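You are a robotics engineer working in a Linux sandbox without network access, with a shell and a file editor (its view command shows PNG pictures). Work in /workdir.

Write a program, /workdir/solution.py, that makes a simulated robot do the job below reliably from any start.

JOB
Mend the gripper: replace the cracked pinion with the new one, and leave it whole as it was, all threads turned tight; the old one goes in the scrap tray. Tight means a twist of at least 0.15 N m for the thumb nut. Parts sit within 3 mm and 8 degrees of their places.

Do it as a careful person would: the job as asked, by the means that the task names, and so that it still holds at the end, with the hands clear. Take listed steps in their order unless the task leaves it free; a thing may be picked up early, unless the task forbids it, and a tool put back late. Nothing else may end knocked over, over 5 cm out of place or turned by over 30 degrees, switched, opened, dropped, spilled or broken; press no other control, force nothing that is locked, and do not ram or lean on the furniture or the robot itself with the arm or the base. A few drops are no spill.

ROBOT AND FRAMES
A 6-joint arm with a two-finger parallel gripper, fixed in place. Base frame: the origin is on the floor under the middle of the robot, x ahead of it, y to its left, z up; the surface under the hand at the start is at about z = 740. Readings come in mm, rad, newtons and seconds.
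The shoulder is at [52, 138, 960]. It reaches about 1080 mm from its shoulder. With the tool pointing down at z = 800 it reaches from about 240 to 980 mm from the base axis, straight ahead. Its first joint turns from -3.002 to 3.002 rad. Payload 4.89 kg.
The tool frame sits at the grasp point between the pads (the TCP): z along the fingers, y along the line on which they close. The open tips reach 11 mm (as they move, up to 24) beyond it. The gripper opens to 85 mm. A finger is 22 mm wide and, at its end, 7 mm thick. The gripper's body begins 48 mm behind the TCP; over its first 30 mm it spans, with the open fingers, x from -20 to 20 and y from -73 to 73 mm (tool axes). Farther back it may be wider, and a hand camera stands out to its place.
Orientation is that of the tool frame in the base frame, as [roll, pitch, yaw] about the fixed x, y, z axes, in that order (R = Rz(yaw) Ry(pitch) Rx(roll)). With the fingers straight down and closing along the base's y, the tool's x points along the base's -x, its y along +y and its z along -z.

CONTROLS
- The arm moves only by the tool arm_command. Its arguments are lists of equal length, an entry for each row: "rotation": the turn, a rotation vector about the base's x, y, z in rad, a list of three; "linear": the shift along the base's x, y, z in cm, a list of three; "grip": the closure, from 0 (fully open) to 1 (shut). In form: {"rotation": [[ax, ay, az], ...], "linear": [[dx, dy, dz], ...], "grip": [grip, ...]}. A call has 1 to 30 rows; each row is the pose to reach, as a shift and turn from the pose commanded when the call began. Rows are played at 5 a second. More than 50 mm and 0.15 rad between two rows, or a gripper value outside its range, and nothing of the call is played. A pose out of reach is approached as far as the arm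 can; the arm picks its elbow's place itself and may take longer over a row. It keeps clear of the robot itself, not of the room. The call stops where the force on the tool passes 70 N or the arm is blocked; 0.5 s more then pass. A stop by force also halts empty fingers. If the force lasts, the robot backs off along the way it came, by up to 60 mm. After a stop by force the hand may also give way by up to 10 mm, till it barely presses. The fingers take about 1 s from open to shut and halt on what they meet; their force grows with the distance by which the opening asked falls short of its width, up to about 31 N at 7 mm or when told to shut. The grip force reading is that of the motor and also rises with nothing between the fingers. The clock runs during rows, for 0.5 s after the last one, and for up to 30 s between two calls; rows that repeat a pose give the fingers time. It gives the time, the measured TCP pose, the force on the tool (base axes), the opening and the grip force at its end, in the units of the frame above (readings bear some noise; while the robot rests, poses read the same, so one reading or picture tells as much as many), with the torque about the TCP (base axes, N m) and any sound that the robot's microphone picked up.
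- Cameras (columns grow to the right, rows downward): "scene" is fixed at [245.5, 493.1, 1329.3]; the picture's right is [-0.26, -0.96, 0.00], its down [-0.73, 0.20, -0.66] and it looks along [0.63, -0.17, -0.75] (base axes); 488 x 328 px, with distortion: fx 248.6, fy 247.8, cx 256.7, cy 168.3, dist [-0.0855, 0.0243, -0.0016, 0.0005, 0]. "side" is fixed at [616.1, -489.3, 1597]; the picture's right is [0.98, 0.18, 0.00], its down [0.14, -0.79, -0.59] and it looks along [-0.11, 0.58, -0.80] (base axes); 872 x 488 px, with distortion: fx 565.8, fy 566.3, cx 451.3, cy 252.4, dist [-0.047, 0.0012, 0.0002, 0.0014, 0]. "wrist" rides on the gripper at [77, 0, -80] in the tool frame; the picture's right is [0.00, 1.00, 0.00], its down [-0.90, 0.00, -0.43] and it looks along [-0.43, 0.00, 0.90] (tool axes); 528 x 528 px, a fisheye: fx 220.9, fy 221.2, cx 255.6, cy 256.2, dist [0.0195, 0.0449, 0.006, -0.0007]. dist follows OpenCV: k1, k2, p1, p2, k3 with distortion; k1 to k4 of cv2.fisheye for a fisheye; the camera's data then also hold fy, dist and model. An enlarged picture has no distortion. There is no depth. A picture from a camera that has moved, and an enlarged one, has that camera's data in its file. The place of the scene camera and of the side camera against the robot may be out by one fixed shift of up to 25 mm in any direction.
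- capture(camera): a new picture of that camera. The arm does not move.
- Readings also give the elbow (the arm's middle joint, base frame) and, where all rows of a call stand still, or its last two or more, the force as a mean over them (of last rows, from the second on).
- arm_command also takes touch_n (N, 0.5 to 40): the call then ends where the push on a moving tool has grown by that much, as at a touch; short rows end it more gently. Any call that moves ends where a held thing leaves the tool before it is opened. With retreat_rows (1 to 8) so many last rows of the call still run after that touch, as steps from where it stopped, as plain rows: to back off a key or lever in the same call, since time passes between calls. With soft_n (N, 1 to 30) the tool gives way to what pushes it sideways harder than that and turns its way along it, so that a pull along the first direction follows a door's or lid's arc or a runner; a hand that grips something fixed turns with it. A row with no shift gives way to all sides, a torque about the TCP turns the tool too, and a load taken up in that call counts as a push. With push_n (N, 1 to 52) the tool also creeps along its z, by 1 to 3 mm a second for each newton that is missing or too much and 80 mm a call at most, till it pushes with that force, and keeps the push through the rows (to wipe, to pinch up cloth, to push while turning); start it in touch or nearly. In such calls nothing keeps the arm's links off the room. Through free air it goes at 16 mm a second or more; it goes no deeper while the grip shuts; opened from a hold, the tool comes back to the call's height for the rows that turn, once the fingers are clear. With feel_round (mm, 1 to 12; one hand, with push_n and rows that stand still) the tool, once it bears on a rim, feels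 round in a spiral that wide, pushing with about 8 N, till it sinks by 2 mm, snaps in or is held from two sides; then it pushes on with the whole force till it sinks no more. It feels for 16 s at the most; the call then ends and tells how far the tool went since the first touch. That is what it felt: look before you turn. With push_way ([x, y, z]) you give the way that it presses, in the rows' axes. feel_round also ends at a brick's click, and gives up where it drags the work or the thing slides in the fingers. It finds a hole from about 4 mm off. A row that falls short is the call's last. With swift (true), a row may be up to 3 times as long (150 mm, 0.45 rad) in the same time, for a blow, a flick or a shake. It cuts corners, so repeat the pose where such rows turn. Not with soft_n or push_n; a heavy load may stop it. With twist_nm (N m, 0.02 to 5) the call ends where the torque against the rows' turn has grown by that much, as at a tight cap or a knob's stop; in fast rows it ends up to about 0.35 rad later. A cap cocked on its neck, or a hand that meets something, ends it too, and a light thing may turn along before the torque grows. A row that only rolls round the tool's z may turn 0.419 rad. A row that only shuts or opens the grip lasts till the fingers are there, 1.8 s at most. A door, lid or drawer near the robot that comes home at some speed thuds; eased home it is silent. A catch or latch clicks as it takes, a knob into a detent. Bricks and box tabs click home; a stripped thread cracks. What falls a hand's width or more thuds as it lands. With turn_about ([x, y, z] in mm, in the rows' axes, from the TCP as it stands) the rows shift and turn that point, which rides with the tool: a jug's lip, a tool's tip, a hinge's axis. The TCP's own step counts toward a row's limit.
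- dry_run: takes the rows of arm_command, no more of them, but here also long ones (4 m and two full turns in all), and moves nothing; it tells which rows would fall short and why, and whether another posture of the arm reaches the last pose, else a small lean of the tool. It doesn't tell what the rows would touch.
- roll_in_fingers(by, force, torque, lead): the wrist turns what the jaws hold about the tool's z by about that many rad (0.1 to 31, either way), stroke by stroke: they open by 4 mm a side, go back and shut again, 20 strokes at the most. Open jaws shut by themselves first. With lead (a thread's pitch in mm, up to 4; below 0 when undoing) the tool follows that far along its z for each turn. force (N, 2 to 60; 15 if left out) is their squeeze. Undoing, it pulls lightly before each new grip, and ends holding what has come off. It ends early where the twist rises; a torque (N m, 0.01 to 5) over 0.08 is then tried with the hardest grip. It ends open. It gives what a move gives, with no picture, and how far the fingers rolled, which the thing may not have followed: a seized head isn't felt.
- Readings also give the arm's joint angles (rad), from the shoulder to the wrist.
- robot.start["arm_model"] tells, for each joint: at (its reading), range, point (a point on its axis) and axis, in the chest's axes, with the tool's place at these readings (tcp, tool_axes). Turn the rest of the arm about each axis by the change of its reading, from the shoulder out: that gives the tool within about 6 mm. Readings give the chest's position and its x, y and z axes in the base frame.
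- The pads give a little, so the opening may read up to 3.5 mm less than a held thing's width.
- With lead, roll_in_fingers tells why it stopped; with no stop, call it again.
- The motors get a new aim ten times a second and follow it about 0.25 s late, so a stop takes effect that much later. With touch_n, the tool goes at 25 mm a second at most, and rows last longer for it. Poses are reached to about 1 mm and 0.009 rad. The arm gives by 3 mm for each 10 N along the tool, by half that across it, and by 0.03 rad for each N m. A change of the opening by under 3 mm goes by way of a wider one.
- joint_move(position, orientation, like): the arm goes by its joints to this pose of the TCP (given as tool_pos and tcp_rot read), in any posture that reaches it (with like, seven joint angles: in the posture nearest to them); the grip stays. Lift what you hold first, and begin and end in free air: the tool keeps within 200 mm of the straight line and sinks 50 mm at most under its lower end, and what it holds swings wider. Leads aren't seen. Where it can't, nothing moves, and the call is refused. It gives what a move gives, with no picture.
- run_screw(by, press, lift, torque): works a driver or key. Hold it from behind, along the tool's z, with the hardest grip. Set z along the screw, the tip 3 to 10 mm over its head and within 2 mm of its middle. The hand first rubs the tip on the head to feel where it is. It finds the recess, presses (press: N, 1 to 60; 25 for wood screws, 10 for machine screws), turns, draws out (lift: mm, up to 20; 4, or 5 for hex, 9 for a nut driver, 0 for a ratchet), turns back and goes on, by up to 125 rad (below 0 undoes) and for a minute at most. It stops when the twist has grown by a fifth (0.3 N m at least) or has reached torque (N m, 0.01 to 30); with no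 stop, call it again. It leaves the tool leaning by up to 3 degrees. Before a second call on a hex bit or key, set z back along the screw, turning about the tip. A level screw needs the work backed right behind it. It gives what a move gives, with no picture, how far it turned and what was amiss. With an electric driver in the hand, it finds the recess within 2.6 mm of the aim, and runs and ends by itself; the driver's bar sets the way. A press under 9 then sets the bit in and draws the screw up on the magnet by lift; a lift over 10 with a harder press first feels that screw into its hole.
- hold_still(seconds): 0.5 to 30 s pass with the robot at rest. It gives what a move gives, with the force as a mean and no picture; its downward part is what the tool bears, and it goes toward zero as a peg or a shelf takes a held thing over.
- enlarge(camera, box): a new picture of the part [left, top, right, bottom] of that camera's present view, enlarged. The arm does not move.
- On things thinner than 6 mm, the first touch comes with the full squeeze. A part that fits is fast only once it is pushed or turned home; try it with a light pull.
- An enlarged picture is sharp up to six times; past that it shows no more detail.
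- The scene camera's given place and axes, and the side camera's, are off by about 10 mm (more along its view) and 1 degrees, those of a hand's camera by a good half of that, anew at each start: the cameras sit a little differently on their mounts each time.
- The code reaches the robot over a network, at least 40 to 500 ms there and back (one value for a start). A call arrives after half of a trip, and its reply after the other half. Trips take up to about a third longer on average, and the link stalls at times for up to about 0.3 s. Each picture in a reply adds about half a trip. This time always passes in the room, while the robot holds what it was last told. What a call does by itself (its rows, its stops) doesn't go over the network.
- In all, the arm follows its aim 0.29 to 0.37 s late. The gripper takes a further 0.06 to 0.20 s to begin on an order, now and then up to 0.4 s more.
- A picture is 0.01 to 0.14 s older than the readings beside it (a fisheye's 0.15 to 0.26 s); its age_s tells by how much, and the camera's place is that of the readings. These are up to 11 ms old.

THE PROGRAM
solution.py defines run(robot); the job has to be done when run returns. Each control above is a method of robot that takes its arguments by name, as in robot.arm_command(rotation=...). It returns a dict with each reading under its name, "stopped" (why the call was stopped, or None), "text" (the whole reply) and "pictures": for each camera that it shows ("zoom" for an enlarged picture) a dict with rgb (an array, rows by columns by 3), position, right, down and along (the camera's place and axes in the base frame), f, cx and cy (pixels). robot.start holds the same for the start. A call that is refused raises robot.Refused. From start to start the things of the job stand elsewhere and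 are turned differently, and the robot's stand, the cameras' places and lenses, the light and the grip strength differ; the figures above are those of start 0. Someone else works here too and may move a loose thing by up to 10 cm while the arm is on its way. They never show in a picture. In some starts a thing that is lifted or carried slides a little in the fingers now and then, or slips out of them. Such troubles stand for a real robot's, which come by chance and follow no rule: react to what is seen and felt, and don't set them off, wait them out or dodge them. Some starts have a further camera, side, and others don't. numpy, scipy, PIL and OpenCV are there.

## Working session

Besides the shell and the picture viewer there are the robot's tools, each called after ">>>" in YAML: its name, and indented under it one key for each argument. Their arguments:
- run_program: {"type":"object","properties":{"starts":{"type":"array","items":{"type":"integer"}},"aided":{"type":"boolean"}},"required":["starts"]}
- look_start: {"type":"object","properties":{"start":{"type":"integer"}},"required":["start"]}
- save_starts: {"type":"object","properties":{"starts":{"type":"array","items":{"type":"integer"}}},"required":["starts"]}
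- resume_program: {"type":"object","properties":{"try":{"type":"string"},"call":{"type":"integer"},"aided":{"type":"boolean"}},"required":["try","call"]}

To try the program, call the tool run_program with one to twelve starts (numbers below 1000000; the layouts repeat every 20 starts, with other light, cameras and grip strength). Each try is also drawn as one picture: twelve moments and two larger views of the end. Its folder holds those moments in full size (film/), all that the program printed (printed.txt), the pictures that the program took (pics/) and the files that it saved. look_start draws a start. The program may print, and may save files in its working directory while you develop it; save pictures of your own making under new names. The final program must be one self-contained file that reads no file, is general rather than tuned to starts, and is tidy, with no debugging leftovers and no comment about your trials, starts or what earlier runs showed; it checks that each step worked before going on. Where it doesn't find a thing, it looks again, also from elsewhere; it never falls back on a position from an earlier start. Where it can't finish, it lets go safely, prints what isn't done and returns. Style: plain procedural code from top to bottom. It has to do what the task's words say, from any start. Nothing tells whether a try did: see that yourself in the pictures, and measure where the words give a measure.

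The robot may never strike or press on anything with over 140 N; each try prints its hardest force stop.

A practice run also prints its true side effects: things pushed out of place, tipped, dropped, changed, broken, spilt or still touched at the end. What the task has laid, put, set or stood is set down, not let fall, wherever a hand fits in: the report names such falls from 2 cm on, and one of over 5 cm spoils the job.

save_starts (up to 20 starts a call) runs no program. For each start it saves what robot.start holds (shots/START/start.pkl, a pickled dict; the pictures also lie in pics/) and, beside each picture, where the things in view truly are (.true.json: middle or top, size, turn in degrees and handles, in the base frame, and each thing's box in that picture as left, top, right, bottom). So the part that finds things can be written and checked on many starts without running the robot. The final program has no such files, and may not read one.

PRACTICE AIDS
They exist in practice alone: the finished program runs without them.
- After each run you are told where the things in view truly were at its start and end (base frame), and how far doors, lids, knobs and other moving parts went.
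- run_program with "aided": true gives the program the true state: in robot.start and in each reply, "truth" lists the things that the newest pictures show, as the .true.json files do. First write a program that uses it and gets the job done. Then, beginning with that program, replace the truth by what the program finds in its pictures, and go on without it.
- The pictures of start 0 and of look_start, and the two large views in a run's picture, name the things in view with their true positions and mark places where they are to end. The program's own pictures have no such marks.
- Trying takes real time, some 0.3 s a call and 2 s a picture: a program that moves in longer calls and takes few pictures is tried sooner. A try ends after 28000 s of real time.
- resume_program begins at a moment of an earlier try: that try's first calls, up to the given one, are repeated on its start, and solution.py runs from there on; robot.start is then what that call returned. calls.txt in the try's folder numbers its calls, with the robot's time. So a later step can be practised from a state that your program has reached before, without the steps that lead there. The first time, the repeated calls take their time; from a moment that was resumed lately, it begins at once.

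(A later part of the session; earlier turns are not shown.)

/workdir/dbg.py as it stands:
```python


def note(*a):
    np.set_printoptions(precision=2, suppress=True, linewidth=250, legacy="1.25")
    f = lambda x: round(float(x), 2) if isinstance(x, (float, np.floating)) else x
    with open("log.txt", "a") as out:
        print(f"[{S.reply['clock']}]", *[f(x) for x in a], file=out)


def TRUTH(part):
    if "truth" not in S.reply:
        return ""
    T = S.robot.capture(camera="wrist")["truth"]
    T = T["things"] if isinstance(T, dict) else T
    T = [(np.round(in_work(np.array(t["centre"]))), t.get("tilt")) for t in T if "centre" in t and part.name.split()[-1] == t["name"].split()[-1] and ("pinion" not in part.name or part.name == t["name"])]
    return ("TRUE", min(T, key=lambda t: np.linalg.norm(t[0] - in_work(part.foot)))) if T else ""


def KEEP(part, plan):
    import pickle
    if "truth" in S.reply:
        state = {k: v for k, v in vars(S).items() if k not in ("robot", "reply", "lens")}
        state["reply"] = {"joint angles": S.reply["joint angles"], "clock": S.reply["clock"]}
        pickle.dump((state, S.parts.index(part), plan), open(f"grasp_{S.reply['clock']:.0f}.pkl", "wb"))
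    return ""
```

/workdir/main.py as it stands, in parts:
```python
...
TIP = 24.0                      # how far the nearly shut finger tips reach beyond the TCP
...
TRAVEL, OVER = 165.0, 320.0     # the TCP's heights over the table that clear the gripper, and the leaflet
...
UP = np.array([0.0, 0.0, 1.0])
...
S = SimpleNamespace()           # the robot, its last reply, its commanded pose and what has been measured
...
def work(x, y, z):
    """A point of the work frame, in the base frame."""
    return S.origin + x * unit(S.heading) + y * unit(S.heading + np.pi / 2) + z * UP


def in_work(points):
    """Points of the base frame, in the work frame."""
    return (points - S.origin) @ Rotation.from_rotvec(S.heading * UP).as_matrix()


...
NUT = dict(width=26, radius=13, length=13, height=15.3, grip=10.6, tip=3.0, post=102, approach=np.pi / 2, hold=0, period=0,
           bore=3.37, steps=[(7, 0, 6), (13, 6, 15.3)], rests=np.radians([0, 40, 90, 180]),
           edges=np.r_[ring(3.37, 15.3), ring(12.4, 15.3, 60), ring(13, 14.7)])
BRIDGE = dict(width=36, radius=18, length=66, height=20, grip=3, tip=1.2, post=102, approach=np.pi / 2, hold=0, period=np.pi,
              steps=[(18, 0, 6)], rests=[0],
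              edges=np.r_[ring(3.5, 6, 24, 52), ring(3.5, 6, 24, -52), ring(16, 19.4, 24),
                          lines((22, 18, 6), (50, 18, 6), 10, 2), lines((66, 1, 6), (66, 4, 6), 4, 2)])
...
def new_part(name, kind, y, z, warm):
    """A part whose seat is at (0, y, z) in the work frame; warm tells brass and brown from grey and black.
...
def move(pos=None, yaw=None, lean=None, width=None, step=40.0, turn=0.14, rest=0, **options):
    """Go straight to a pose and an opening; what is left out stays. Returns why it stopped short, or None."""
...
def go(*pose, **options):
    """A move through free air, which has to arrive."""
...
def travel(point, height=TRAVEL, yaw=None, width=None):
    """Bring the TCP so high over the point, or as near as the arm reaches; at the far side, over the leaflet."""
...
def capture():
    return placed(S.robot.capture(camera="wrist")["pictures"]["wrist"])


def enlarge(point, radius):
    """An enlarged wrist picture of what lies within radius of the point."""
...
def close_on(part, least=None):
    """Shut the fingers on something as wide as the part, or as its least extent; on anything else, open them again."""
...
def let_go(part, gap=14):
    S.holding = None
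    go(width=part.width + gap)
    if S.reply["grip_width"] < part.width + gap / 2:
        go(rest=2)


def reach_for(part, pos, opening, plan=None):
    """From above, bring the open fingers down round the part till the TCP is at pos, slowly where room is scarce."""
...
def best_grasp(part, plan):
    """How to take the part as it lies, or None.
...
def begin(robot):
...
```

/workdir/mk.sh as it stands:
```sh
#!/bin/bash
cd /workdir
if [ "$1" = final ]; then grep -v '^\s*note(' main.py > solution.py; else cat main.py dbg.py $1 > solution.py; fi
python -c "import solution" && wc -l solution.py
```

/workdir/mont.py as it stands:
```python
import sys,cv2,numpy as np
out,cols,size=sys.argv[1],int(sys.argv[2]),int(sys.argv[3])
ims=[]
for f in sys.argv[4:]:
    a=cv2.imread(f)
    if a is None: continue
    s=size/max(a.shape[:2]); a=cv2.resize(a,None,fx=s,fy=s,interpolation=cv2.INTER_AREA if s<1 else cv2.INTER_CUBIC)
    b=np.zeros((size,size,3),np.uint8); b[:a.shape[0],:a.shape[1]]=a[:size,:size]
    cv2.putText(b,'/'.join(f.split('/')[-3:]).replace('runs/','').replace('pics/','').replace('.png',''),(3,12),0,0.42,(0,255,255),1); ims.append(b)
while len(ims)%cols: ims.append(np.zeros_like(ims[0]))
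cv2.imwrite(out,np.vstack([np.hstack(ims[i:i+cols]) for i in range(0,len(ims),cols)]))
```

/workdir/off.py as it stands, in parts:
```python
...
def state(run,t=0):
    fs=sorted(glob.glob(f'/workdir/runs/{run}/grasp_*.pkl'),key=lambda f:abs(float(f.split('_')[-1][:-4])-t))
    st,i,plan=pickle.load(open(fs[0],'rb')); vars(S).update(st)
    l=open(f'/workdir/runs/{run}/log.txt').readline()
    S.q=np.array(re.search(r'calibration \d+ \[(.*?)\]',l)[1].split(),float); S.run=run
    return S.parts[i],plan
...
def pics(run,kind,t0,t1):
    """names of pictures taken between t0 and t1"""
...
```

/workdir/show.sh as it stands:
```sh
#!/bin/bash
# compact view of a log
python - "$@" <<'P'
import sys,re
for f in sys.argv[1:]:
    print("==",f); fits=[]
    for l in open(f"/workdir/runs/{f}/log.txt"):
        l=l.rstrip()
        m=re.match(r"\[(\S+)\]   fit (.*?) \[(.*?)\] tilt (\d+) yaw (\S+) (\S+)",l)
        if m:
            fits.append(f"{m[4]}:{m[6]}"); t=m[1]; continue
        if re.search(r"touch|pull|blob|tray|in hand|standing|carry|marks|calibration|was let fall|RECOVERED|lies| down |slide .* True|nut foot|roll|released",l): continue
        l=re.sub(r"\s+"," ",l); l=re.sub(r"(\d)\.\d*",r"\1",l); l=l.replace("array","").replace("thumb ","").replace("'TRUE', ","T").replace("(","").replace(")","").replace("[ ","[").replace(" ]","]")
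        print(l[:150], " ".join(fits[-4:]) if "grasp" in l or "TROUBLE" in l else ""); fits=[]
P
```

```bash
cd /workdir; cat > exp_tight.py <<'E'


def nuts_true():
    T = S.robot.capture(camera="wrist")["truth"]
    T = T["things"] if isinstance(T, dict) else T
    return T


def run(robot):
    begin(robot)
    T = nuts_true()
    go(np.r_[650, 150, 1100], 0, (0, 0, 0))
    T = nuts_true()
    b = [t for t in T if t["name"] == "bearing bridge"][0]
    S.origin, S.heading = np.r_[b["centre"][:2], 740.0], -np.pi / 4
    print(b)
    for y in (52, -52):
        nut = new_part("nut", NUT, y, 88, True)
        travel(nut.foot, TRAVEL, nut.yaw, width=40)
        reach_for(nut, nut.foot + (TIP + nut.tip) * UP, 40)
        close_on(nut)
        for d in [0.04] * 16:
            go(yaw=S.yaw + d, rest=2)
            r = S.reply
            T = [t for t in nuts_true() if t["name"] == "thumb nut" and abs(in_work(np.array(t["centre"]))[1] - y) < 9]
            print(y, round(np.degrees(S.yaw), 1), r["ft_torque"], [(t["centre"], t.get("turn"), t.get("yaw"), t.get("turned")) for t in T] or "")
        print(T)
        let_go(nut)
        travel(S.pos)
E
./mk.sh exp_tight.py
```

```text
1268 solution.py
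```

>>> resume_program:
  try: "023_start14"
  call: 1050
  aided: true

```text
start 14: the program ran to its end; ended at 1664 s after 95 calls; force stops 0; side effects: none; picture: runs/024_start14/film.png
truly, at the start (base frame, mm): gripper jaw middle [481.0, 156.0, 815.0], turned -45.0 degrees; gripper jaw middle [523.0, 141.0, 815.0], turned 135.0 degrees; new pinion middle [308.0, 147.0, 752.0], turned -93.0 degrees; bearing bridge middle [502.0, 148.0, 832.0], turned -45.0 degrees; thumb nut middle [465.0, 112.0, 835.0], turned -45.0 degrees; thumb nut middle [539.0, 185.0, 835.0], turned -45.0 degrees; cracked pinion middle [502.0, 148.0, 797.0], turned -45.0 degrees; scrap top [750.0, -99.0, 744.0], turned -48.0 degrees
truly, at the end (base frame, mm): gripper jaw middle [482.0, 155.0, 815.0], turned -45.0 degrees; gripper jaw middle [523.0, 141.0, 815.0], turned 135.0 degrees; new pinion middle [502.0, 148.0, 797.0], turned -135.0 degrees; bearing bridge middle [502.0, 148.0, 832.0], turned -45.0 degrees; thumb nut middle [465.0, 112.0, 835.0], turned -140.0 degrees; thumb nut middle [539.0, 185.0, 836.0], turned -17.0 degrees; cracked pinion middle [750.0, -100.0, 756.0], turned 0.0 degrees; scrap top [750.0, -99.0, 744.0], turned -48.0 degrees; leaflet middle [715.0, 341.0, 873.0], turned -30.0 degrees; scrap tray middle [750.0, -99.0, 755.0], turned -48.0 degrees
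0.05, -0.04, -0.09] [([539.0, 185.0, 835.0], None, -47.0, None)]
52 54.2 [0.05, 0.08, -0.08] [([539.0, 185.0, 835.0], None, -44.0, None)]
52 56.5 [-0.02, -0.02, -0.07] [([539.0, 185.0, 835.0], None, -42.0, None)]
52 58.8 [0.01, -0.01, -0.02] [([539.0, 185.0, 835.0], None, -40.0, None)]
52 61.0 [-0.05, -0.08, -0.04] [([539.0, 185.0, 835.0], None, -37.0, None)]
52 63.3 [-0.01, 0.0, -0.06] [([539.0, 185.0, 835.0], None, -35.0, None)]
52 65.6 [0.01, 0.04, -0.04] [([539.0, 185.0, 835.0], None, -33.0, None)]
52 67.9 [-0.03, -0.05, -0.02] [([539.0, 185.0, 835.0], None, -31.0, None)]
52 70.2 [0.03, -0.01, -0.01] [([539.0, 185.0, 835.0], None, -28.0, None)]
52 72.5 [0.0, -0.05, -0.03] [([539.0, 185.0, 835.0], None, -26.0, None)]
52 74.8 [-0.01, 0.01, 0.0] [([539.0, 185.0, 835.0], None, -24.0, None)]
52 77.1 [-0.01, 0.0, -0.01] [([539.0, 185.0, 835.0], None, -22.0, None)]
52 79.4 [0.01, 0.06, -0.05] [([539.0, 185.0, 835.0], None, -19.0, None)]
52 81.7 [0.02, 0.0, -0.03] [([539.0, 185.0, 836.0], None, -17.0, None)]
[{'name': 'thumb nut', 'centre': [539.0, 185.0, 836.0], 'size': [26.0, 26.0, 15.0], 'yaw': -17.0, 'tilt': 0, 'foot_top_z': [828.0, 843.0]}]
-52 47.3 [0.07, 0.12, -0.14] [([465.0, 112.0, 835.0], None, -159.0, None)]
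-52 49.6 [-0.06, 0.0, -0.13] [([465.0, 112.0, 835.0], None, -158.0, None)]
-52 51.9 [-0.01, 0.0, -0.08] [([465.0, 112.0, 835.0], None, -158.0, None)]
-52 54.2 [0.05, 0.02, -0.12] [([465.0, 112.0, 835.0], None, -158.0, None)]
-52 56.5 [0.03, -0.04, -0.07] [([465.0, 112.0, 835.0], None, -157.0, None)]
-52 58.8 [0.06, 0.0, -0.1] [([465.0, 112.0, 835.0], None, -157.0, None)]
-52 61.0 [0.03, 0.1, -0.1] [([465.0, 112.0, 835.0], None, -157.0, None)]
-52 63.3 [0.05, 0.16, -0.05] [([465.0, 112.0, 835.0], None, -156.0, None)]
-52 65.6 [0.06, 0.09, -0.04] [([465.0, 112.0, 835.0], None, -156.0, None)]
-52 67.9 [-0.02, 0.0, -0.04] [([465.0, 112.0, 835.0], None, -154.0, None)]
-52 70.2 [-0.02, 0.04, -0.04] [([465.0, 112.0, 835.0], None, -152.0, None)]
-52 72.5 [0.02, -0.01, -0.07] [([465.0, 112.0, 835.0], None, -149.0, None)]
-52 74.8 [0.0, -0.02, -0.04] [([465.0, 112.0, 835.0], None, -147.0, None)]
-52 77.1 [0.0, 0.01, 0.01] [([465.0, 112.0, 835.0], None, -145.0, None)]
-52 79.4 [0.02, -0.01, -0.05] [([465.0, 112.0, 835.0], None, -142.0, None)]
-52 81.7 [-0.02, 0.01, -0.05] [([465.0, 112.0, 835.0], None, -140.0, None)]
[{'name': 'thumb nut', 'centre': [465.0, 112.0, 835.0], 'size': [26.0, 26.0, 15.0], 'yaw': -140.0, 'tilt': 0, 'foot_top_z': [828.0, 843.0]}]
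```

```bash
cd /workdir; head -8 runs/024_start14/printed.txt | cut -c1-200; grep -h -E "roll" runs/022_start*/log.txt | awk '{print $2,$3,$4,$5,$6,$7}' | tr '\n' ';'
```

```text
{'name': 'bearing bridge', 'centre': [502.0, 148.0, 832.0], 'size': [36.0, 132.0, 20.0], 'yaw': -45.0, 'tilt': 0, 'foot_top_z': [822.0, 842.0]}
52 47.3 [-0.15, -0.11, -0.11] [([539.0, 185.0, 835.0], None, -51.0, None)]
52 49.6 [-0.12, -0.08, -0.03] [([539.0, 185.0, 835.0], None, -49.0, None)]
52 51.9 [-0.05, -0.04, -0.09] [([539.0, 185.0, 835.0], None, -47.0, None)]
52 54.2 [0.05, 0.08, -0.08] [([539.0, 185.0, 835.0], None, -44.0, None)]
52 56.5 [-0.02, -0.02, -0.07] [([539.0, 185.0, 835.0], None, -42.0, None)]
52 58.8 [0.01, -0.01, -0.02] [([539.0, 185.0, 835.0], None, -40.0, None)]
52 61.0 [-0.05, -0.08, -0.04] [([539.0, 185.0, 835.0], None, -37.0, None)]
roll 0.25 0.12 the twist at;roll 0.25 0.0 the twist at;roll 0.25 0.82 the twist at;roll 0.25 2.01 None  ;roll 0.21 0.0 the twist at;roll 0.25 0.0 the twist at;roll 0.25 0.14 the twist at;roll 0.25 2.01 None  ;roll 0.21 0.02 the twist at;roll 0.25 1.01 the twist at;roll 0.25 0.33 the twist at;roll 0.25 0.99 the twist at;roll 0.25 0.19 the twist at;roll 0.25 0.14 the twist at;roll 0.25 0.33 the twist at;roll 0.25 0.99 the twist at;roll 0.25 0.28 the twist at;roll 0.25 0.28 the twist at;roll 0.25 0.99 the twist at;roll 0.25 2.01 None  ;roll 0.21 0.0 the twist at;roll 0.25 0.14 the twist at;roll 0.25 0.19 the twist at;roll 0.25 0.14 the twist at;roll 0.25 0.14 the twist at;roll 0.25 0.14 the twist at;roll 0.25 0.14 the twist at;
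```

```bash
cd /workdir; python - <<'E'
s=open('exp_tight.py').read()
s=s.replace("for d in [0.04] * 16:","for d in [-0.1] * (22 if y > 0 else 6):").replace("    print(b)\n","").replace("        print(T)\n","")
s=s.replace("""[(t["centre"], t.get("turn"), t.get("yaw"), t.get("turned")) for t in T] or \"\"""","""r["force"], [t.get("yaw") for t in T]""")
open('exp_tight.py','w').write(s)
E
./mk.sh exp_tight.py
```

```text
1266 solution.py
```

>>> resume_program:
  try: "023_start14"
  call: 1050
  aided: true

```text
start 14: the program ran to its end; ended at 1661 s after 88 calls; force stops 0; side effects: none; picture: runs/025_start14/film.png
truly, at the start (base frame, mm): gripper jaw middle [481.0, 156.0, 815.0], turned -45.0 degrees; gripper jaw middle [523.0, 141.0, 815.0], turned 135.0 degrees; new pinion middle [308.0, 147.0, 752.0], turned -93.0 degrees; bearing bridge middle [502.0, 148.0, 832.0], turned -45.0 degrees; thumb nut middle [465.0, 112.0, 835.0], turned -45.0 degrees; thumb nut middle [539.0, 185.0, 835.0], turned -45.0 degrees; cracked pinion middle [502.0, 148.0, 797.0], turned -45.0 degrees; scrap top [750.0, -99.0, 744.0], turned -48.0 degrees
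truly, at the end (base frame, mm): gripper jaw middle [482.0, 155.0, 815.0], turned -45.0 degrees; gripper jaw middle [523.0, 141.0, 815.0], turned 135.0 degrees; new pinion middle [502.0, 148.0, 797.0], turned -135.0 degrees; bearing bridge middle [502.0, 148.0, 832.0], turned -45.0 degrees; thumb nut middle [465.0, 112.0, 835.0], turned -160.0 degrees; thumb nut middle [539.0, 185.0, 835.0], turned -58.0 degrees; cracked pinion middle [750.0, -100.0, 756.0], turned 0.0 degrees; scrap top [750.0, -99.0, 744.0], turned -48.0 degrees; leaflet middle [715.0, 341.0, 873.0], turned -30.0 degrees; scrap tray middle [750.0, -99.0, 755.0], turned -48.0 degrees
52 39.3 [-0.11, -0.03, 0.15] [0.0, 0.4, 1.4] [-53.0]
52 33.5 [-0.11, -0.12, 0.07] [3.2, 1.4, 0.2] [-53.0]
52 27.8 [0.03, 0.02, 0.17] [-0.7, 0.4, 0.2] [-54.0]
52 22.1 [-0.04, 0.03, 0.18] [-1.9, 1.3, 1.0] [-54.0]
52 16.4 [0.13, 0.02, 0.12] [-0.8, 0.4, 0.0] [-54.0]
52 10.6 [0.06, 0.02, 0.14] [-1.0, 3.8, -0.1] [-55.0]
52 4.9 [0.15, 0.08, 0.12] [-0.5, 2.8, 0.3] [-55.0]
52 -0.8 [0.03, -0.03, 0.14] [-1.6, 4.7, -0.9] [-55.0]
52 -6.6 [0.06, 0.05, 0.15] [-1.1, 3.4, 0.8] [-55.0]
52 -12.3 [0.19, -0.05, 0.08] [-0.6, 2.3, 0.2] [-55.0]
52 -18.0 [0.1, 0.0, 0.13] [-0.5, 2.9, 0.9] [-56.0]
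52 -23.8 [0.05, -0.02, 0.13] [-1.0, 4.4, -0.6] [-56.0]
52 -29.5 [0.0, 0.03, 0.2] [0.5, 3.7, 0.1] [-56.0]
52 -35.2 [0.04, -0.07, 0.15] [0.2, 2.8, 0.7] [-56.0]
52 -40.9 [-0.02, -0.01, 0.09] [2.3, -0.1, 0.1] [-57.0]
52 -46.7 [0.0, 0.03, 0.09] [3.3, 3.8, 0.0] [-57.0]
52 -52.4 [0.03, 0.02, 0.13] [1.2, 3.1, -0.5] [-57.0]
52 -58.1 [0.09, -0.11, 0.11] [1.2, 2.5, 0.8] [-57.0]
52 -63.9 [0.06, -0.01, 0.15] [1.1, 3.6, 1.0] [-57.0]
52 -69.6 [0.05, 0.08, 0.15] [1.3, 2.2, 0.1] [-58.0]
52 -75.3 [0.01, -0.12, 0.17] [1.4, 0.5, 1.5] [-58.0]
52 -81.1 [0.06, -0.04, 0.13] [3.0, 3.5, 0.4] [-58.0]
-52 39.3 [0.05, 0.05, 0.1] [-2.4, 1.0, 0.0] [-159.0]
-52 33.5 [0.04, -0.03, 0.14] [0.5, 0.9, 0.1] [-159.0]
-52 27.8 [-0.08, -0.04, 0.13] [0.1, 0.1, -0.3] [-160.0]
-52 22.1 [-0.14, -0.06, 0.15] [0.6, 0.7, 0.0] [-160.0]
-52 16.4 [0.04, 0.04, 0.09] [-0.2, -0.8, 0.7] [-160.0]
-52 10.6 [0.12, -0.03, 0.07] [1.0, -0.2, 0.2] [-160.0]
```

```bash
cd /workdir; ./show.sh 023_start14 023_start16 | grep -E "==|nut"
```

```text
== 023_start14
[183] INJECT near nut [0 -90 93] 
[210] grasp near nut [0 -97 -0] 0 [90, 0, 0], 0, 10 T[1, -97, 7], 0 0:0.63 40:0.35 90:0.19 180:0.35
[227] INJECT near nut [0 -97 56] 
[255] grasp near nut [1 -97 -0] 0 [90, 0, 0], 0, 10 T[2, -98, 7], 0 0:0.64 40:0.35 90:0.2 180:0.34
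[393] INJECT far nut [-8 59 111] 
[419] grasp far nut [-110 89 0] 90 [-9, -22 , 61], 0, 10 T[-108, 88, 13], 90 0:0.14 40:0.23 90:0.51 180:0.17
[476] grasp far nut [-232 -66 -0] 0 [90, 0, 0], 0, 10 T[-232, -66, 7], 0 0:0.64 40:0.36 90:0.23 180:0.34
[497] INJECT far nut [-191 -9 35] 
[524] grasp far nut [-162 -19 -0] 180 [90 , -22 , 61], 0, 10 T[-163, -19, 7], 180 0:0.27 40:0.37 90:0.25 180:0.52
[575] grasp far nut [-227 -69 0] 90 [179, -33 , 57], 0, 10 T[-231, -69, 13], 90 0:0.13 40:0.21 90:0.44 180:0.16
[625] grasp far nut [-270 -39 -0] 0 [90, 0, 0], 0, 10 T[-271, -39, 7], 0 0:0.64 40:0.37 90:0.21 180:0.35
== 023_start16
[206] INJECT near nut [-0 -77 111] 
[235] grasp near nut [1 -89 -0] 0 [90, 0, 0], 0, 2 T[1, -91, 7], 0 0:0.62 40:0.35 90:0.2 180:0.35
[279] grasp near nut [2 -134 -0] 0 [90, 0, 0], 0, 10 T[2, -135, 7], 0 0:0.62 40:0.36 90:0.2 180:0.35
[301] INJECT near nut [2 -106 44] 
[332] grasp near nut [4 -122 -0] 0 [90, 0, 0], 0, 10 T[4, -122, 7], 0 0:0.63 40:0.36 90:0.21 180:0.35
[493] INJECT far nut [-19 69 111] 
[523] grasp far nut [-35 80 0] 0 [120, 11, 11], 0, 10 T[-35, 81, 7], 0 0:0.59 40:0.37 90:0.25 180:0.34
[582] grasp far nut [-227 -69 -0] 0 [90, 0, 0], 0, 10 T[-227, -70, 7], 0 0:0.58 40:0.34 90:0.23 180:0.34
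[607] INJECT far nut [-45 85 66] 
[633] grasp far nut [-38 99 -0] 90 [48, 33 , -44], 0, 4 T[-40, 98, 13], 90 0:0.09 40:0.22 90:0.49 180:0.19
[696] grasp far nut [-230 -69 -0] 0 [90, 0, 0], 0, 10 T[-230, -70, 7], 0 0:0.58 40:0.36 90:0.21 180:0.33
```

```bash
cd /workdir; for s in 13 17 18 19; do ./show.sh 023_start$s | tail -7; tail -2 runs/023_start$s/printed.txt | cut -c1-150; done
```

```text
[888] TROUBLE the far nut slipped out of the fingers [-198 5 70] 
[913] grasp far nut [-228 57 -0] 180 [90 , -22 , 61], 0, 10 T[-229, 58, 7], 180 0:0.08 40:0.38 90:0.22 180:0.58
[980] grasp far nut [-227 -73 -0] 90 [178, -33 , 57], 0, 10 T[-230, -73, 13], 90 0:0.15 40:0.21 90:0.45 180:0.17
[1050] grasp far nut [-273 -47 -0] 0 [90, 0, 0], 0, 10 T[-274, -48, 7], 0 0:0.63 40:0.35 90:0.2 180:0.33
[1159] INJECT bearing [12 -20 99] 
[1190] grasp bearing [17 -32 55] 0 None T[18, -33, 59], 0 0:0.29 0:0.77 0:0.72
[1190] TROUBLE the hand cannot get at the bearing [17 67 320] 
Trying again, as the bearing was let fall.
Stopped, as the hand cannot get at the bearing. Not done: drop; take off the bearing; drop; take off the bearing; take off the spacer bush; drop; take
[775] stop stopped in row 11: the held thing left the tool; the commanded pose is now the measured one [-202 -9 65] 0 
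[775] TROUBLE the far nut slipped out of the fingers [-202 -9 65] 
[798] grasp far nut [-189 27 0] 90 [119, -33 , 57], 0, 10 T[-191, 29, 13], 90 0:0.12 40:0.24 90:0.52 180:0.18
[853] grasp far nut [-227 -63 0] 0 [75, 0, 0], 0, 10 T[-228, -64, 7], 0 0:0.62 40:0.35 90:0.21 180:0.36
[944] INJECT bearing [27 -63 105] 
[982] grasp bearing [55 143 0] 90 None 0:0.35 0:0.09 40:0.15 90:0.37
[982] TROUBLE the hand cannot get at the bearing [47 220 320] 
Trying again, as the bearing was let fall.
Stopped, as the hand cannot get at the bearing. Not done: drop; take off the bearing; drop; take off the bearing; take off the spacer bush; drop; take
[1248] TROUBLE the spacer bush is not between the fingers [31 2 85] 
[1265] grasp spacer bush [36 2 55] 0 [0, -11, -11], 0, 1 T[40, 8, 48], 180 0:0.23 0:0.74 0:0.82
[1292] missed 0 
[1294] TROUBLE the spacer bush is not between the fingers [31 2 84] 
[1310] grasp spacer bush [36 2 55] 0 [-0, -11, -11], 0, 1 T[40, 8, 48], 180 0:0.24 0:0.73 0:0.82
[1334] missed 0 
[1335] TROUBLE the spacer bush is not between the fingers [31 2 84] 
Trying again, as the spacer bush is not between the fingers.
Stopped, as the spacer bush is not between the fingers. Not done: drop; take off the spacer bush; drop; take off the spacer bush; put the cracked pini
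[774] grasp far nut [-219 -76 -0] 90 [178, -33 , 57], 0, 10 T[-223, -76, 13], 90 0:0.18 40:0.21 90:0.45 180:0.15
[832] grasp far nut [-266 -104 -0] 0 [90, 0, 0], 0, 10 T[-266, -104, 7], 0 0:0.64 40:0.35 90:0.22 180:0.37
[923] INJECT bearing [35 -68 81] 
[952] grasp bearing [43 -80 -0] 0 [105, 0, 0], 0, 4 T[43, -81, 4], 0 0:0.83 40:0.42 90:0.16
[974] INJECT bearing [8 -17 101] 
[1001] grasp bearing [15 -29 55] 0 None T[16, -30, 59], 0 0:0.28 0:0.8 0:0.73
[1001] TROUBLE the hand cannot get at the bearing [15 70 320] 
Trying again, as the bearing was let fall.
Stopped, as the hand cannot get at the bearing. Not done: drop; take off the bearing; take off the spacer bush; drop; take off the spacer bush; drop; 
```

```bash
cd /workdir; cat > t.py <<'E'
from off import *
out=[]
for run,t in (("023_start13",1190),("023_start19",1001),("023_start18",1265),("023_start17",982)):
    part,plan=state(run,t)
    z=pics(run,'zoom',t-30,t)
    print(run,z)
    n=z[-1][1] if run!="023_start17" else z[-1][1]
    out.append(f"runs/{run}/pics/{n}.png")
import subprocess
subprocess.run(["python","mont.py","pics/m1.png","2","700"]+out)
E
python t.py; grep -A2 INJECT runs/023_start17/log.txt | tail -3; awk '$1>="[944"' runs/023_start17/log.txt | tail -22 | cut -c1-170
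```

```text
023_start13 [(1180.7, '647_zoom')]
023_start19 [(993.2, '625_zoom')]
023_start18 [(1257.9, '851_zoom')]
023_start17 [(962.6, '632_zoom'), (976.5, '638_zoom')]
[944.5] INJECT bearing [ 27.61 -63.83 105.5 ]
[944.5]   lies ('TRUE', (array([ 24., -35.,  19.]), 90))
[944.5] TROUBLE the bearing was let fall [ 27.96 -64.01 130.99]
[944.5] INJECT bearing [ 27.61 -63.83 105.5 ]
[944.5]   lies ('TRUE', (array([ 24., -35.,  19.]), 90))
[944.5] TROUBLE the bearing was let fall [ 27.96 -64.01 130.99]
[962.4]   fit bearing [-0.34 -0.68 81.  ] tilt 0 yaw 45 0.29 [0.05 1.25]
[962.4]   fit bearing [-0.2   6.82 55.  ] tilt 0 yaw 45 0.33 [0.42 1.44]
[962.4]   fit bearing [ 0.73 27.37  8.  ] tilt 0 yaw 45 0.35 [-0.03  0.62]
[972.1]   blob [ 53.   147.02   0.  ] 0.73 0.0
[972.1]   blob [-648.22  -73.63    0.  ] 0.35 0.1
[976.3]   fit bearing [ 51.27 149.48   0.  ] tilt 0 yaw 0 0.09 [0.01 0.01]
[976.3]   fit bearing [ 49.53 151.83   0.  ] tilt 40 yaw 69 0.15 [0.01 0.01]
[976.3]   fit bearing [ 55.38 143.77   0.  ] tilt 90 yaw -110 0.37 [0.01 0.01]
[982.8] grasp bearing [ 55.38 143.77   0.  ] 90.0 None  
[982.8] TROUBLE the hand cannot get at the bearing [ 47.78 220.35 320.  ]
```

View /workdir/pics/m1.png

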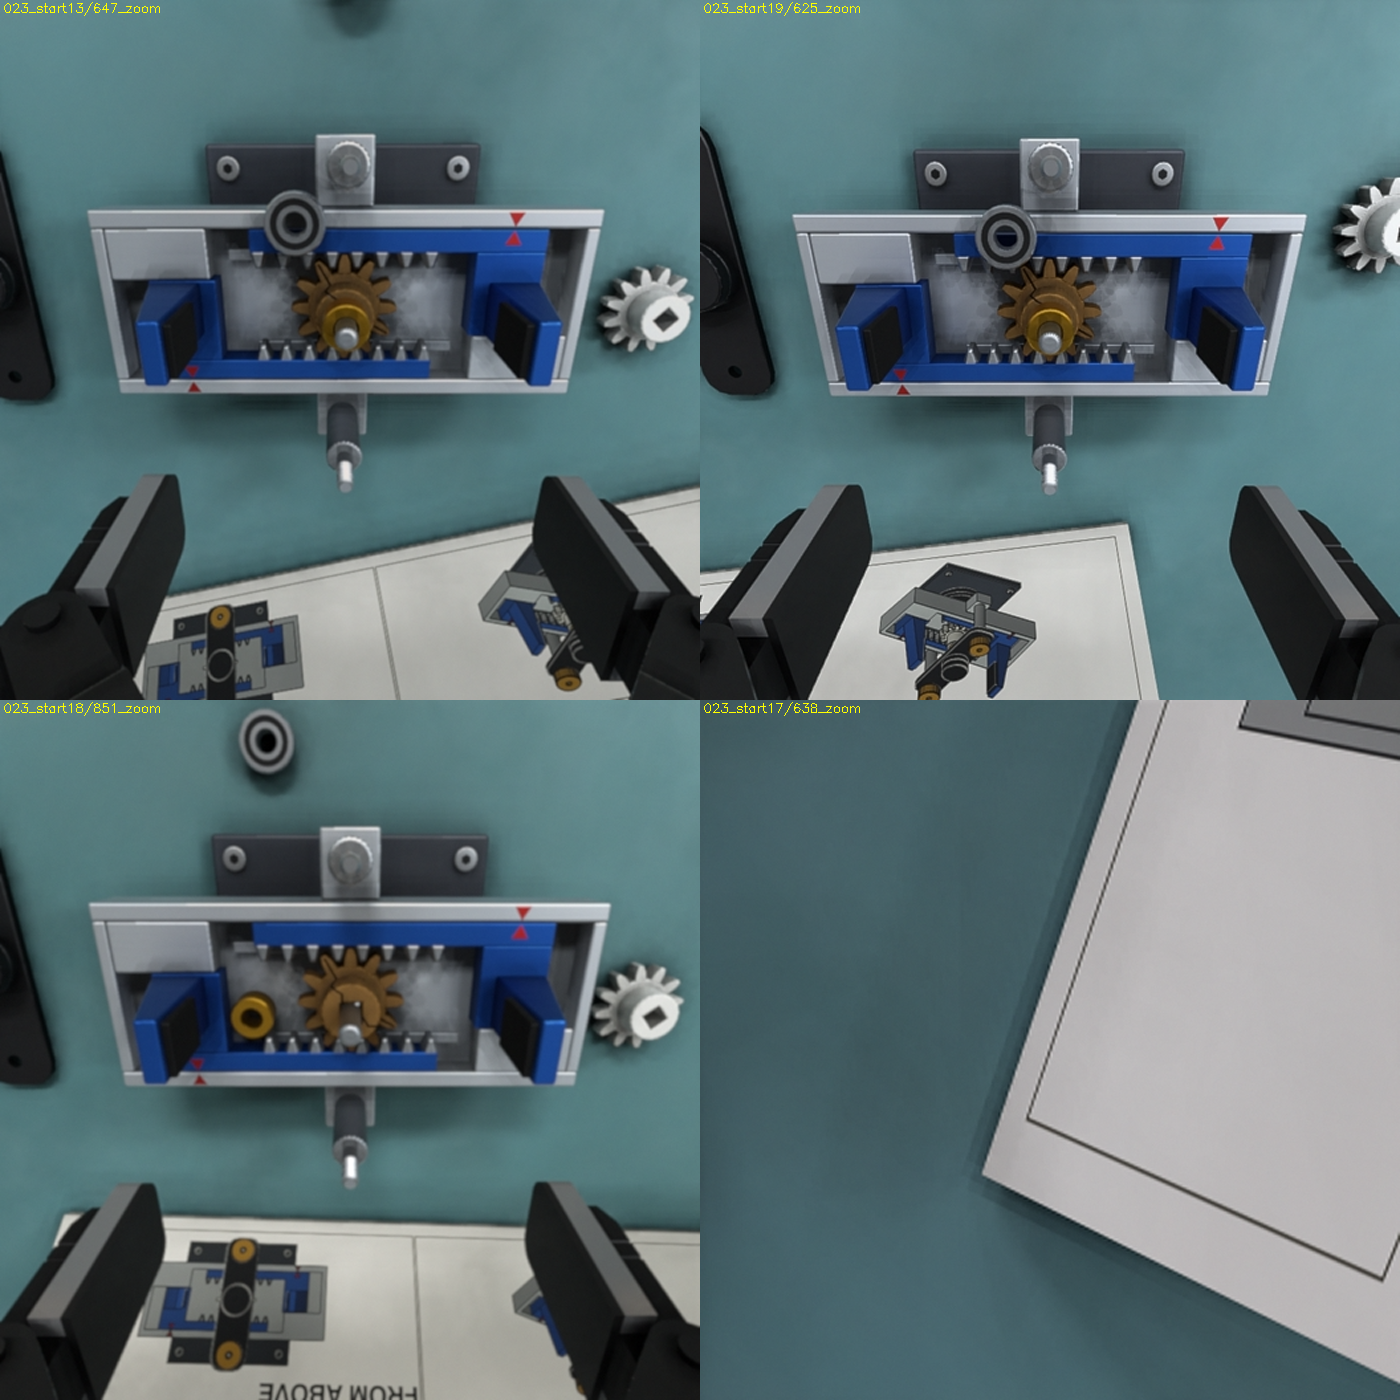

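```bash
cd /workdir; cp main.py main_023.py; cat > t.py <<'E'
from off import *
import time
part,plan=state("023_start13",1190)
for p in S.parts:
    if 'bridge' in p.name: p.steps=BRIDGE['steps']
t=time.time()
print("    "+" ".join(f"{x:3d}" for x in range(-48,49,8)))
for y in (-36,-32,-28,-24,24,28,32,36):
    row=[]
    for x in range(-48,49,8):
        part.foot=work(x,y,55)
        g=best_grasp(part,plan)
        row.append("  ." if not g else f"{g.margin:3.0f}")
    print(f"{y:3d}"," ".join(row))
print(time.time()-t)
E
timeout 550 python t.py
```

```text
(no output)
```

```bash
cd /workdir; python - <<'E'
import glob,re,collections
st=collections.defaultdict(list)
for f in glob.glob('runs/02[0-3]_*/log.txt'):
    L=open(f).read().splitlines()
    grp=collections.defaultdict(list)
    for l in L:
        m=re.match(r"\[(\S+)\]   fit (.*?) \[(.*?)\] tilt (\d+) yaw (\S+) (\S+)",l)
        if m: grp[(m[1],m[2])].append((float(m[6]),int(m[4]),float(m[3].split()[2])))
    for (t,n),v in grp.items():
        b=max(v); st[(n.split()[-1],b[1],round(b[2])>3)].append(b[0])
for k,v in sorted(st.items()):
    v=sorted(v); print(k,len(v),[x for x in v if x<0.5][:40])
E
```

```text
('bearing', 0, False) 81 []
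('bearing', 0, True) 7 [0.35]
('bearing', 40, False) 3 [0.19, 0.34, 0.34]
('bearing', 90, False) 8 [0.22, 0.23, 0.25, 0.37, 0.37, 0.37, 0.37, 0.39]
('bridge', 0, False) 32 []
('bridge', 0, True) 16 [0.06, 0.07, 0.09, 0.12, 0.27, 0.27, 0.28, 0.29, 0.29, 0.29, 0.3, 0.33, 0.49]
('bush', 0, False) 51 [0.42]
('bush', 0, True) 8 [0.43]
('bush', 90, False) 5 []
('nut', 0, False) 166 []
('nut', 0, True) 32 [0.34, 0.35, 0.36, 0.4]
('nut', 40, False) 2 [0.19]
('nut', 90, False) 35 [0.16, 0.19, 0.2, 0.38, 0.41, 0.42, 0.43, 0.44, 0.44, 0.44, 0.45, 0.45, 0.45, 0.45, 0.45, 0.45, 0.47, 0.47, 0.47, 0.47, 0.48, 0.48, 0.48, 0.48, 0.49, 0.49, 0.49, 0.49, 0.49, 0.49, 0.49]
('nut', 180, False) 21 [0.46, 0.48]
('nut', 180, True) 1 [0.01]
('pinion', 0, False) 109 [0.11, 0.21, 0.28, 0.45]
('pinion', 0, True) 8 [0.1, 0.1, 0.12, 0.12, 0.12, 0.12, 0.14, 0.15]
```

```bash
cd /workdir; grep -H -E "fit .*nut \[.* 88\. *\]" runs/02[23]_*/log.txt | awk '{for(i=1;i<=NF;i++) if($i=="yaw") printf "%s ",$(i+2)}'; echo; grep -H -A1 -E "fit bearing .* tilt 90 yaw \S+ 0.3[6-9]" runs/02[0-3]_*/log.txt | grep -E "grasp" | cut -c1-190;  grep -H -A2 -E "fit .*nut .* tilt 90 yaw \S+ (0.3[6-9]|0.4[0-2])" runs/02[0-3]_*/log.txt | grep -E "grasp" | cut -c1-190; grep -H -E "fit .*nut \[.* (88|94)\. *\] .* 0\.(3.|4) " runs/02[0-3]_*/log.txt | cut -c1-150
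```

```text
0.75 0.72 0.78 0.74 0.78 0.75 0.75 0.71 0.77 0.73 0.78 0.7 0.76 0.71 0.76 0.72 0.78 0.76 0.74 0.7 0.75 0.74 0.76 0.74 0.76 0.75 0.77 0.7 
runs/023_start16/log.txt-[816.8] grasp bearing [ 13.85 -84.75   0.  ] 90.0 (array([92.25,  0.  ,  0.  ]), 0.0, 4) ('TRUE', (array([ 14., -86.,  11.]), 90)) 
runs/023_start16/log.txt-[872.8] grasp bearing [-280.83  -55.36    0.  ] 90.0 (array([ 89.95, -33.  ,  57.  ]), 0.0, 4) ('TRUE', (array([-283.,  -55.,   11.]), 90)) 
runs/023_start16/log.txt-[915.4] grasp bearing [-282.75  -55.48   -0.  ] 90.0 (array([ 90.31, -33.  ,  57.  ]), 0.0, 4) ('TRUE', (array([-283.,  -55.,   11.]), 90)) 
runs/023_start16/log.txt-[958.6] grasp bearing [-281.18  -55.61   -0.  ] 90.0 (array([-89.89, -33.  ,  57.  ]), 0.0, 10) ('TRUE', (array([-283.,  -55.,   11.]), 90)) 
runs/023_start17/log.txt-[982.8] grasp bearing [ 55.38 143.77   0.  ] 90.0 None  
runs/020_start5/log.txt-[329.9] grasp near thumb nut [-18.43 -94.23   0.  ] 90.0 (array([62.65,  0.  ,  0.  ]), 0, 4) ('TRUE', (array([-20., -93.,  13.]), 90)) 
runs/020_start5/log.txt-[380.1] grasp near thumb nut [-237.18  -83.35    0.  ] 90.0 (array([ 87.91, -22.  ,  61.88]), 0, 10) ('TRUE', (array([-237.,  -80.,   13.]), 90)) 
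runs/023_start18/log.txt-[426.4] grasp near thumb nut [-225.47  -72.84   -0.  ] 90.0 (array([179.57, -33.  ,  57.  ]), 0.0, 10) ('TRUE', (array([-229.,  -73.,   13.]), 90)) 
```

```bash
cd /workdir; awk -F'[][]' '$2>800 && $2<1010' runs/023_start16/log.txt | grep -v -E "blob|tilt (0|40) " | cut -c1-170; grep -E "bearing|missed" runs/023_start14/log.txt | grep -E "grasp|missed|TROUB" | cut -c1-170
```

```text
[808.3]   fit bearing [ 13.85 -84.75   0.  ] tilt 90 yaw -178 0.37 [-0.43 -0.16]
[816.8] grasp bearing [ 13.85 -84.75   0.  ] 90.0 (array([92.25,  0.  ,  0.  ]), 0.0, 4) ('TRUE', (array([ 14., -86.,  11.]), 90)) 
[837.3] carry bearing 28 [[14, -85, 36], [-34, -80, 36], [-84, -75, 36], [-132, -70, 36], [-183, -66, 36], [-230, -61, 36], [-281, -56, 36]]
[847.5] touch [-280.99  -55.62   31.57] [1.1, -0.4, 1.7]
[848.7] touch [-280.99  -55.62   31.47] [0.3, 0.5, 1.2]
[848.7] released None [-280.99  -55.62   31.47] 0.0 9.0
[865.0]   fit bearing [-280.83  -55.36    0.  ] tilt 90 yaw 90 0.37 [-0.47 -0.17]
[872.8] grasp bearing [-280.83  -55.36    0.  ] 90.0 (array([ 89.95, -33.  ,  57.  ]), 0.0, 4) ('TRUE', (array([-283.,  -55.,   11.]), 90)) 
[894.6] missed 0.0
[896.3] TROUBLE the bearing is not between the fingers [-280.84  -66.8    28.61]
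[907.1]   fit bearing [-282.75  -55.48   -0.  ] tilt 90 yaw 90 0.39 [-0.46 -0.17]
[915.4] grasp bearing [-282.75  -55.48   -0.  ] 90.0 (array([ 90.31, -33.  ,  57.  ]), 0.0, 4) ('TRUE', (array([-283.,  -55.,   11.]), 90)) 
[937.5] missed 0.0
[939.2] TROUBLE the bearing is not between the fingers [-282.69  -66.92   28.61]
[950.1]   fit bearing [-281.18  -55.61   -0.  ] tilt 90 yaw -90 0.37 [-0.47 -0.17]
[958.6] grasp bearing [-281.18  -55.61   -0.  ] 90.0 (array([-89.89, -33.  ,  57.  ]), 0.0, 10) ('TRUE', (array([-283.,  -55.,   11.]), 90)) 
[986.0] carry bearing 45 [[-281, -56, 36], [-274, -50, 36], [-265, -43, 36], [-256, -36, 36], [-249, -31, 36], [-239, -23, 36], [-230, -16, 44]]
[1002.4] touch [-248.78  -17.12   21.97] [0.2, -0.5, 1.0]
[1003.6] touch [-248.86  -17.05   21.97] [0.6, -0.2, 0.4]
[1003.6] released None [-248.86  -17.05   21.97] 57.0 22.1
[700.8] TROUBLE the bearing was let fall [ 36.03 -68.02 109.26]
[726.7] grasp bearing [ 38.44 -74.52   0.  ] 0.0 (array([ 90., -11., -11.]), 0.0, 1.5) ('TRUE', (array([ 38., -75.,   4.]), 0)) 
[774.7] grasp bearing [ 79.76 -91.89   0.  ] 0.0 (array([60.,  0.,  0.]), 0.0, 10) ('TRUE', (array([ 79., -92.,   4.]), 0)) 
[795.9] TROUBLE the bearing was let fall [ 32.   -73.46 115.46]
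[823.1] grasp bearing [ 35.34 -83.06   0.  ] 0.0 (array([-30.,   0.,   0.]), 7.125, 1.5) ('TRUE', (array([ 35., -83.,   4.]), 0)) 
[843.2] missed 0.1
[844.7] TROUBLE the bearing is not between the fingers [ 41.51 -86.62  25.5 ]
[863.9] grasp bearing [  64.1 -164.4    0. ] 0.0 (array([75.,  0.,  0.]), 0.0, 10) ('TRUE', (array([  64., -164.,    4.]), 0)) 
```

```bash
cd /workdir; awk '$2>884 && $2<898' runs/023_start16/calls.txt; cat > exp_t.py <<'E'


def run(robot):
    begin(robot)
    def show():
        r = robot.enlarge(camera="wrist", box=[156, 200, 356, 400])
        T = r["truth"]; T = T["things"] if isinstance(T, dict) else T
        print(S.reply["tool_pos"], S.reply["tcp_rot"], S.reply["grip_width"], S.reply["force"], [(t["centre"], t["tilt"]) for t in T if t["name"] == "bearing"])
    show()
    for w in (26, 22, 18, 10):
        go(width=w, rest=3)
        show()
E
./mk.sh exp_t.py
```

```text
497 885.1 s arm_command
498 886.2 s arm_command
499 887.3 s arm_command
500 888.4 s arm_command
501 889.5 s arm_command
502 890.6 s arm_command
503 891.7 s arm_command
504 892.9 s arm_command
505 894.6 s arm_command
506 896.3 s arm_command
1251 solution.py
```

>>> resume_program:
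  try: "023_start16"
  call: 504
  aided: true

```text
start 16: the program ran to its end; ended at 902 s after 10 calls; force stops 0; side effects: none; picture: runs/026_start16/film.png
truly, at the start (base frame, mm): gripper jaw middle [587.0, 120.0, 815.0], turned -45.0 degrees; gripper jaw middle [629.0, 106.0, 815.0], turned 135.0 degrees; new pinion middle [636.0, 286.0, 752.0], turned 67.0 degrees; bearing bridge middle [608.0, 113.0, 832.0], turned -45.0 degrees; thumb nut middle [571.0, 76.0, 835.0], turned -45.0 degrees; thumb nut middle [645.0, 150.0, 835.0], turned -45.0 degrees; cracked pinion middle [608.0, 113.0, 797.0], turned -45.0 degrees; scrap top [856.0, -135.0, 744.0], turned -48.0 degrees; leaflet middle [923.0, 241.0, 873.0], turned -53.0 degrees
truly, at the end (base frame, mm): gripper jaw middle [587.0, 120.0, 815.0], turned -45.0 degrees; gripper jaw middle [629.0, 106.0, 815.0], turned 135.0 degrees; new pinion middle [636.0, 286.0, 752.0], turned 67.0 degrees; spacer bush middle [608.0, 113.0, 815.0], turned -45.0 degrees; shaft bearing middle [369.0, 274.0, 751.0], turned -45.0 degrees; bearing bridge middle [722.0, -14.0, 750.0], turned -45.0 degrees; thumb nut middle [523.0, 23.0, 747.0], turned -143.0 degrees; thumb nut middle [396.0, 226.0, 747.0], turned -119.0 degrees; cracked pinion middle [608.0, 113.0, 797.0], turned -45.0 degrees; scrap top [856.0, -135.0, 744.0], turned -48.0 degrees
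[361.8, 263.9, 847.8] [3.136, 0.573, -2.367] 35.6 [0.1, -0.1, 0.1] []
[361.8, 263.9, 847.8] [3.136, 0.573, -2.367] 25.6 [0.6, -0.6, -0.2] []
[361.8, 263.9, 847.8] [3.136, 0.573, -2.367] 21.8 [0.1, -0.3, 0.7] []
[361.8, 263.9, 847.8] [3.136, 0.573, -2.367] 18.2 [0.6, -0.3, -0.1] []
[361.8, 263.9, 847.8] [3.136, 0.573, -2.367] 9.2 [0.5, 0.2, -0.1] []
```

```bash
cd /workdir; cat > exp_t.py <<'E'


def run(robot):
    begin(robot)
    print(S.shoulder, robot.start["text"])
    print(robot.dry_run(rotation=[[0, 0, 0]] * 4, linear=[[0, 0, -2], [0, 0, -4], [0, 0, -6], [0, 0, -8]], grip=[0.5] * 4))
    print(move(S.pos - 80 * UP, width=36, rest=2))
    print(S.reply["text"])
E
./mk.sh exp_t.py
```

```text
1247 solution.py
```

>>> resume_program:
  try: "023_start16"
  call: 504
  aided: false

```text
start 16: the program ran to its end; ended at 895 s after 3 calls; force stops 0; side effects: none; picture: runs/027_start16/film.png
truly, at the start (base frame, mm): gripper jaw middle [587.0, 120.0, 815.0], turned -45.0 degrees; gripper jaw middle [629.0, 106.0, 815.0], turned 135.0 degrees; new pinion middle [636.0, 286.0, 752.0], turned 67.0 degrees; bearing bridge middle [608.0, 113.0, 832.0], turned -45.0 degrees; thumb nut middle [571.0, 76.0, 835.0], turned -45.0 degrees; thumb nut middle [645.0, 150.0, 835.0], turned -45.0 degrees; cracked pinion middle [608.0, 113.0, 797.0], turned -45.0 degrees; scrap top [856.0, -135.0, 744.0], turned -48.0 degrees; leaflet middle [923.0, 241.0, 873.0], turned -53.0 degrees
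truly, at the end (base frame, mm): gripper jaw middle [587.0, 120.0, 815.0], turned -45.0 degrees; gripper jaw middle [629.0, 106.0, 815.0], turned 135.0 degrees; new pinion middle [636.0, 286.0, 752.0], turned 67.0 degrees; spacer bush middle [608.0, 113.0, 815.0], turned -45.0 degrees; shaft bearing middle [369.0, 274.0, 751.0], turned -45.0 degrees; bearing bridge middle [722.0, -14.0, 750.0], turned -45.0 degrees; thumb nut middle [523.0, 23.0, 747.0], turned -143.0 degrees; thumb nut middle [396.0, 226.0, 747.0], turned -119.0 degrees; cracked pinion middle [608.0, 113.0, 797.0], turned -45.0 degrees; scrap top [856.0, -135.0, 744.0], turned -48.0 degrees
[6.0e+01 1.0e-01 9.6e+02] clock: 892.9
tool_pos: [361.8, 263.9, 847.8]
tcp_rot: [3.136, 0.573, -2.367]
force: [0.1, -0.1, 0.1]
ft_torque: [0.02, -0.02, -0.05]
grip_width: 35.6
finger_force: 0.2
joint angles: [0.168, 0.101, 0.0, 2.773, 3.358, 1.251, -0.531]
elbow: [102.3, 13.7, 1381.5]
out of reach, approached as far as the arm can: row 1 (row 1: the arm would meet the robot's body; short by 31.0 mm and 0.0 rad)
joints allow a turn about the tool's z of: [0.0, -2.443]
chest position: [-0.0, 0.1, 960.0]
chest axes: [[1.0, 0.0, 0.0], [0.0, 1.0, 0.0], [0.0, 0.0, 1.0]]
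{'stopped': None, 'text': "would fall short: row 1, 2, 3, 4 (row 1: the arm would meet the robot's body; short by 20.0 mm and 0.0 rad; another posture of the arm reaches the last pose)", 'would fall short': "row 1, 2, 3, 4 (row 1: the arm would meet the robot's body; short by 20.0 mm and 0.0 rad; another posture of the arm reaches the last pose)", 'pictures': {}}
None
clock: 894.7
tool_pos: [361.8, 263.8, 847.8]
tcp_rot: [3.136, 0.573, -2.367]
force: [-0.2, -0.4, -0.2]
ft_torque: [0.01, -0.01, 0.02]
grip_width: 35.6
finger_force: 0.1
joint angles: [0.168, 0.101, 0.0, 2.773, 3.358, 1.251, -0.531]
elbow: [102.3, 13.7, 1381.5]
out of reach, approached as far as the arm can: row 1 (row 1: the arm would meet the robot's body; short by 40.0 mm and 0.0 rad)
joints allow a turn about the tool's z of: [0.0, -2.443]
chest position: [-0.0, 0.1, 960.0]
chest axes: [[1.0, 0.0, 0.0], [0.0, 1.0, 0.0], [0.0, 0.0, 1.0]]
```

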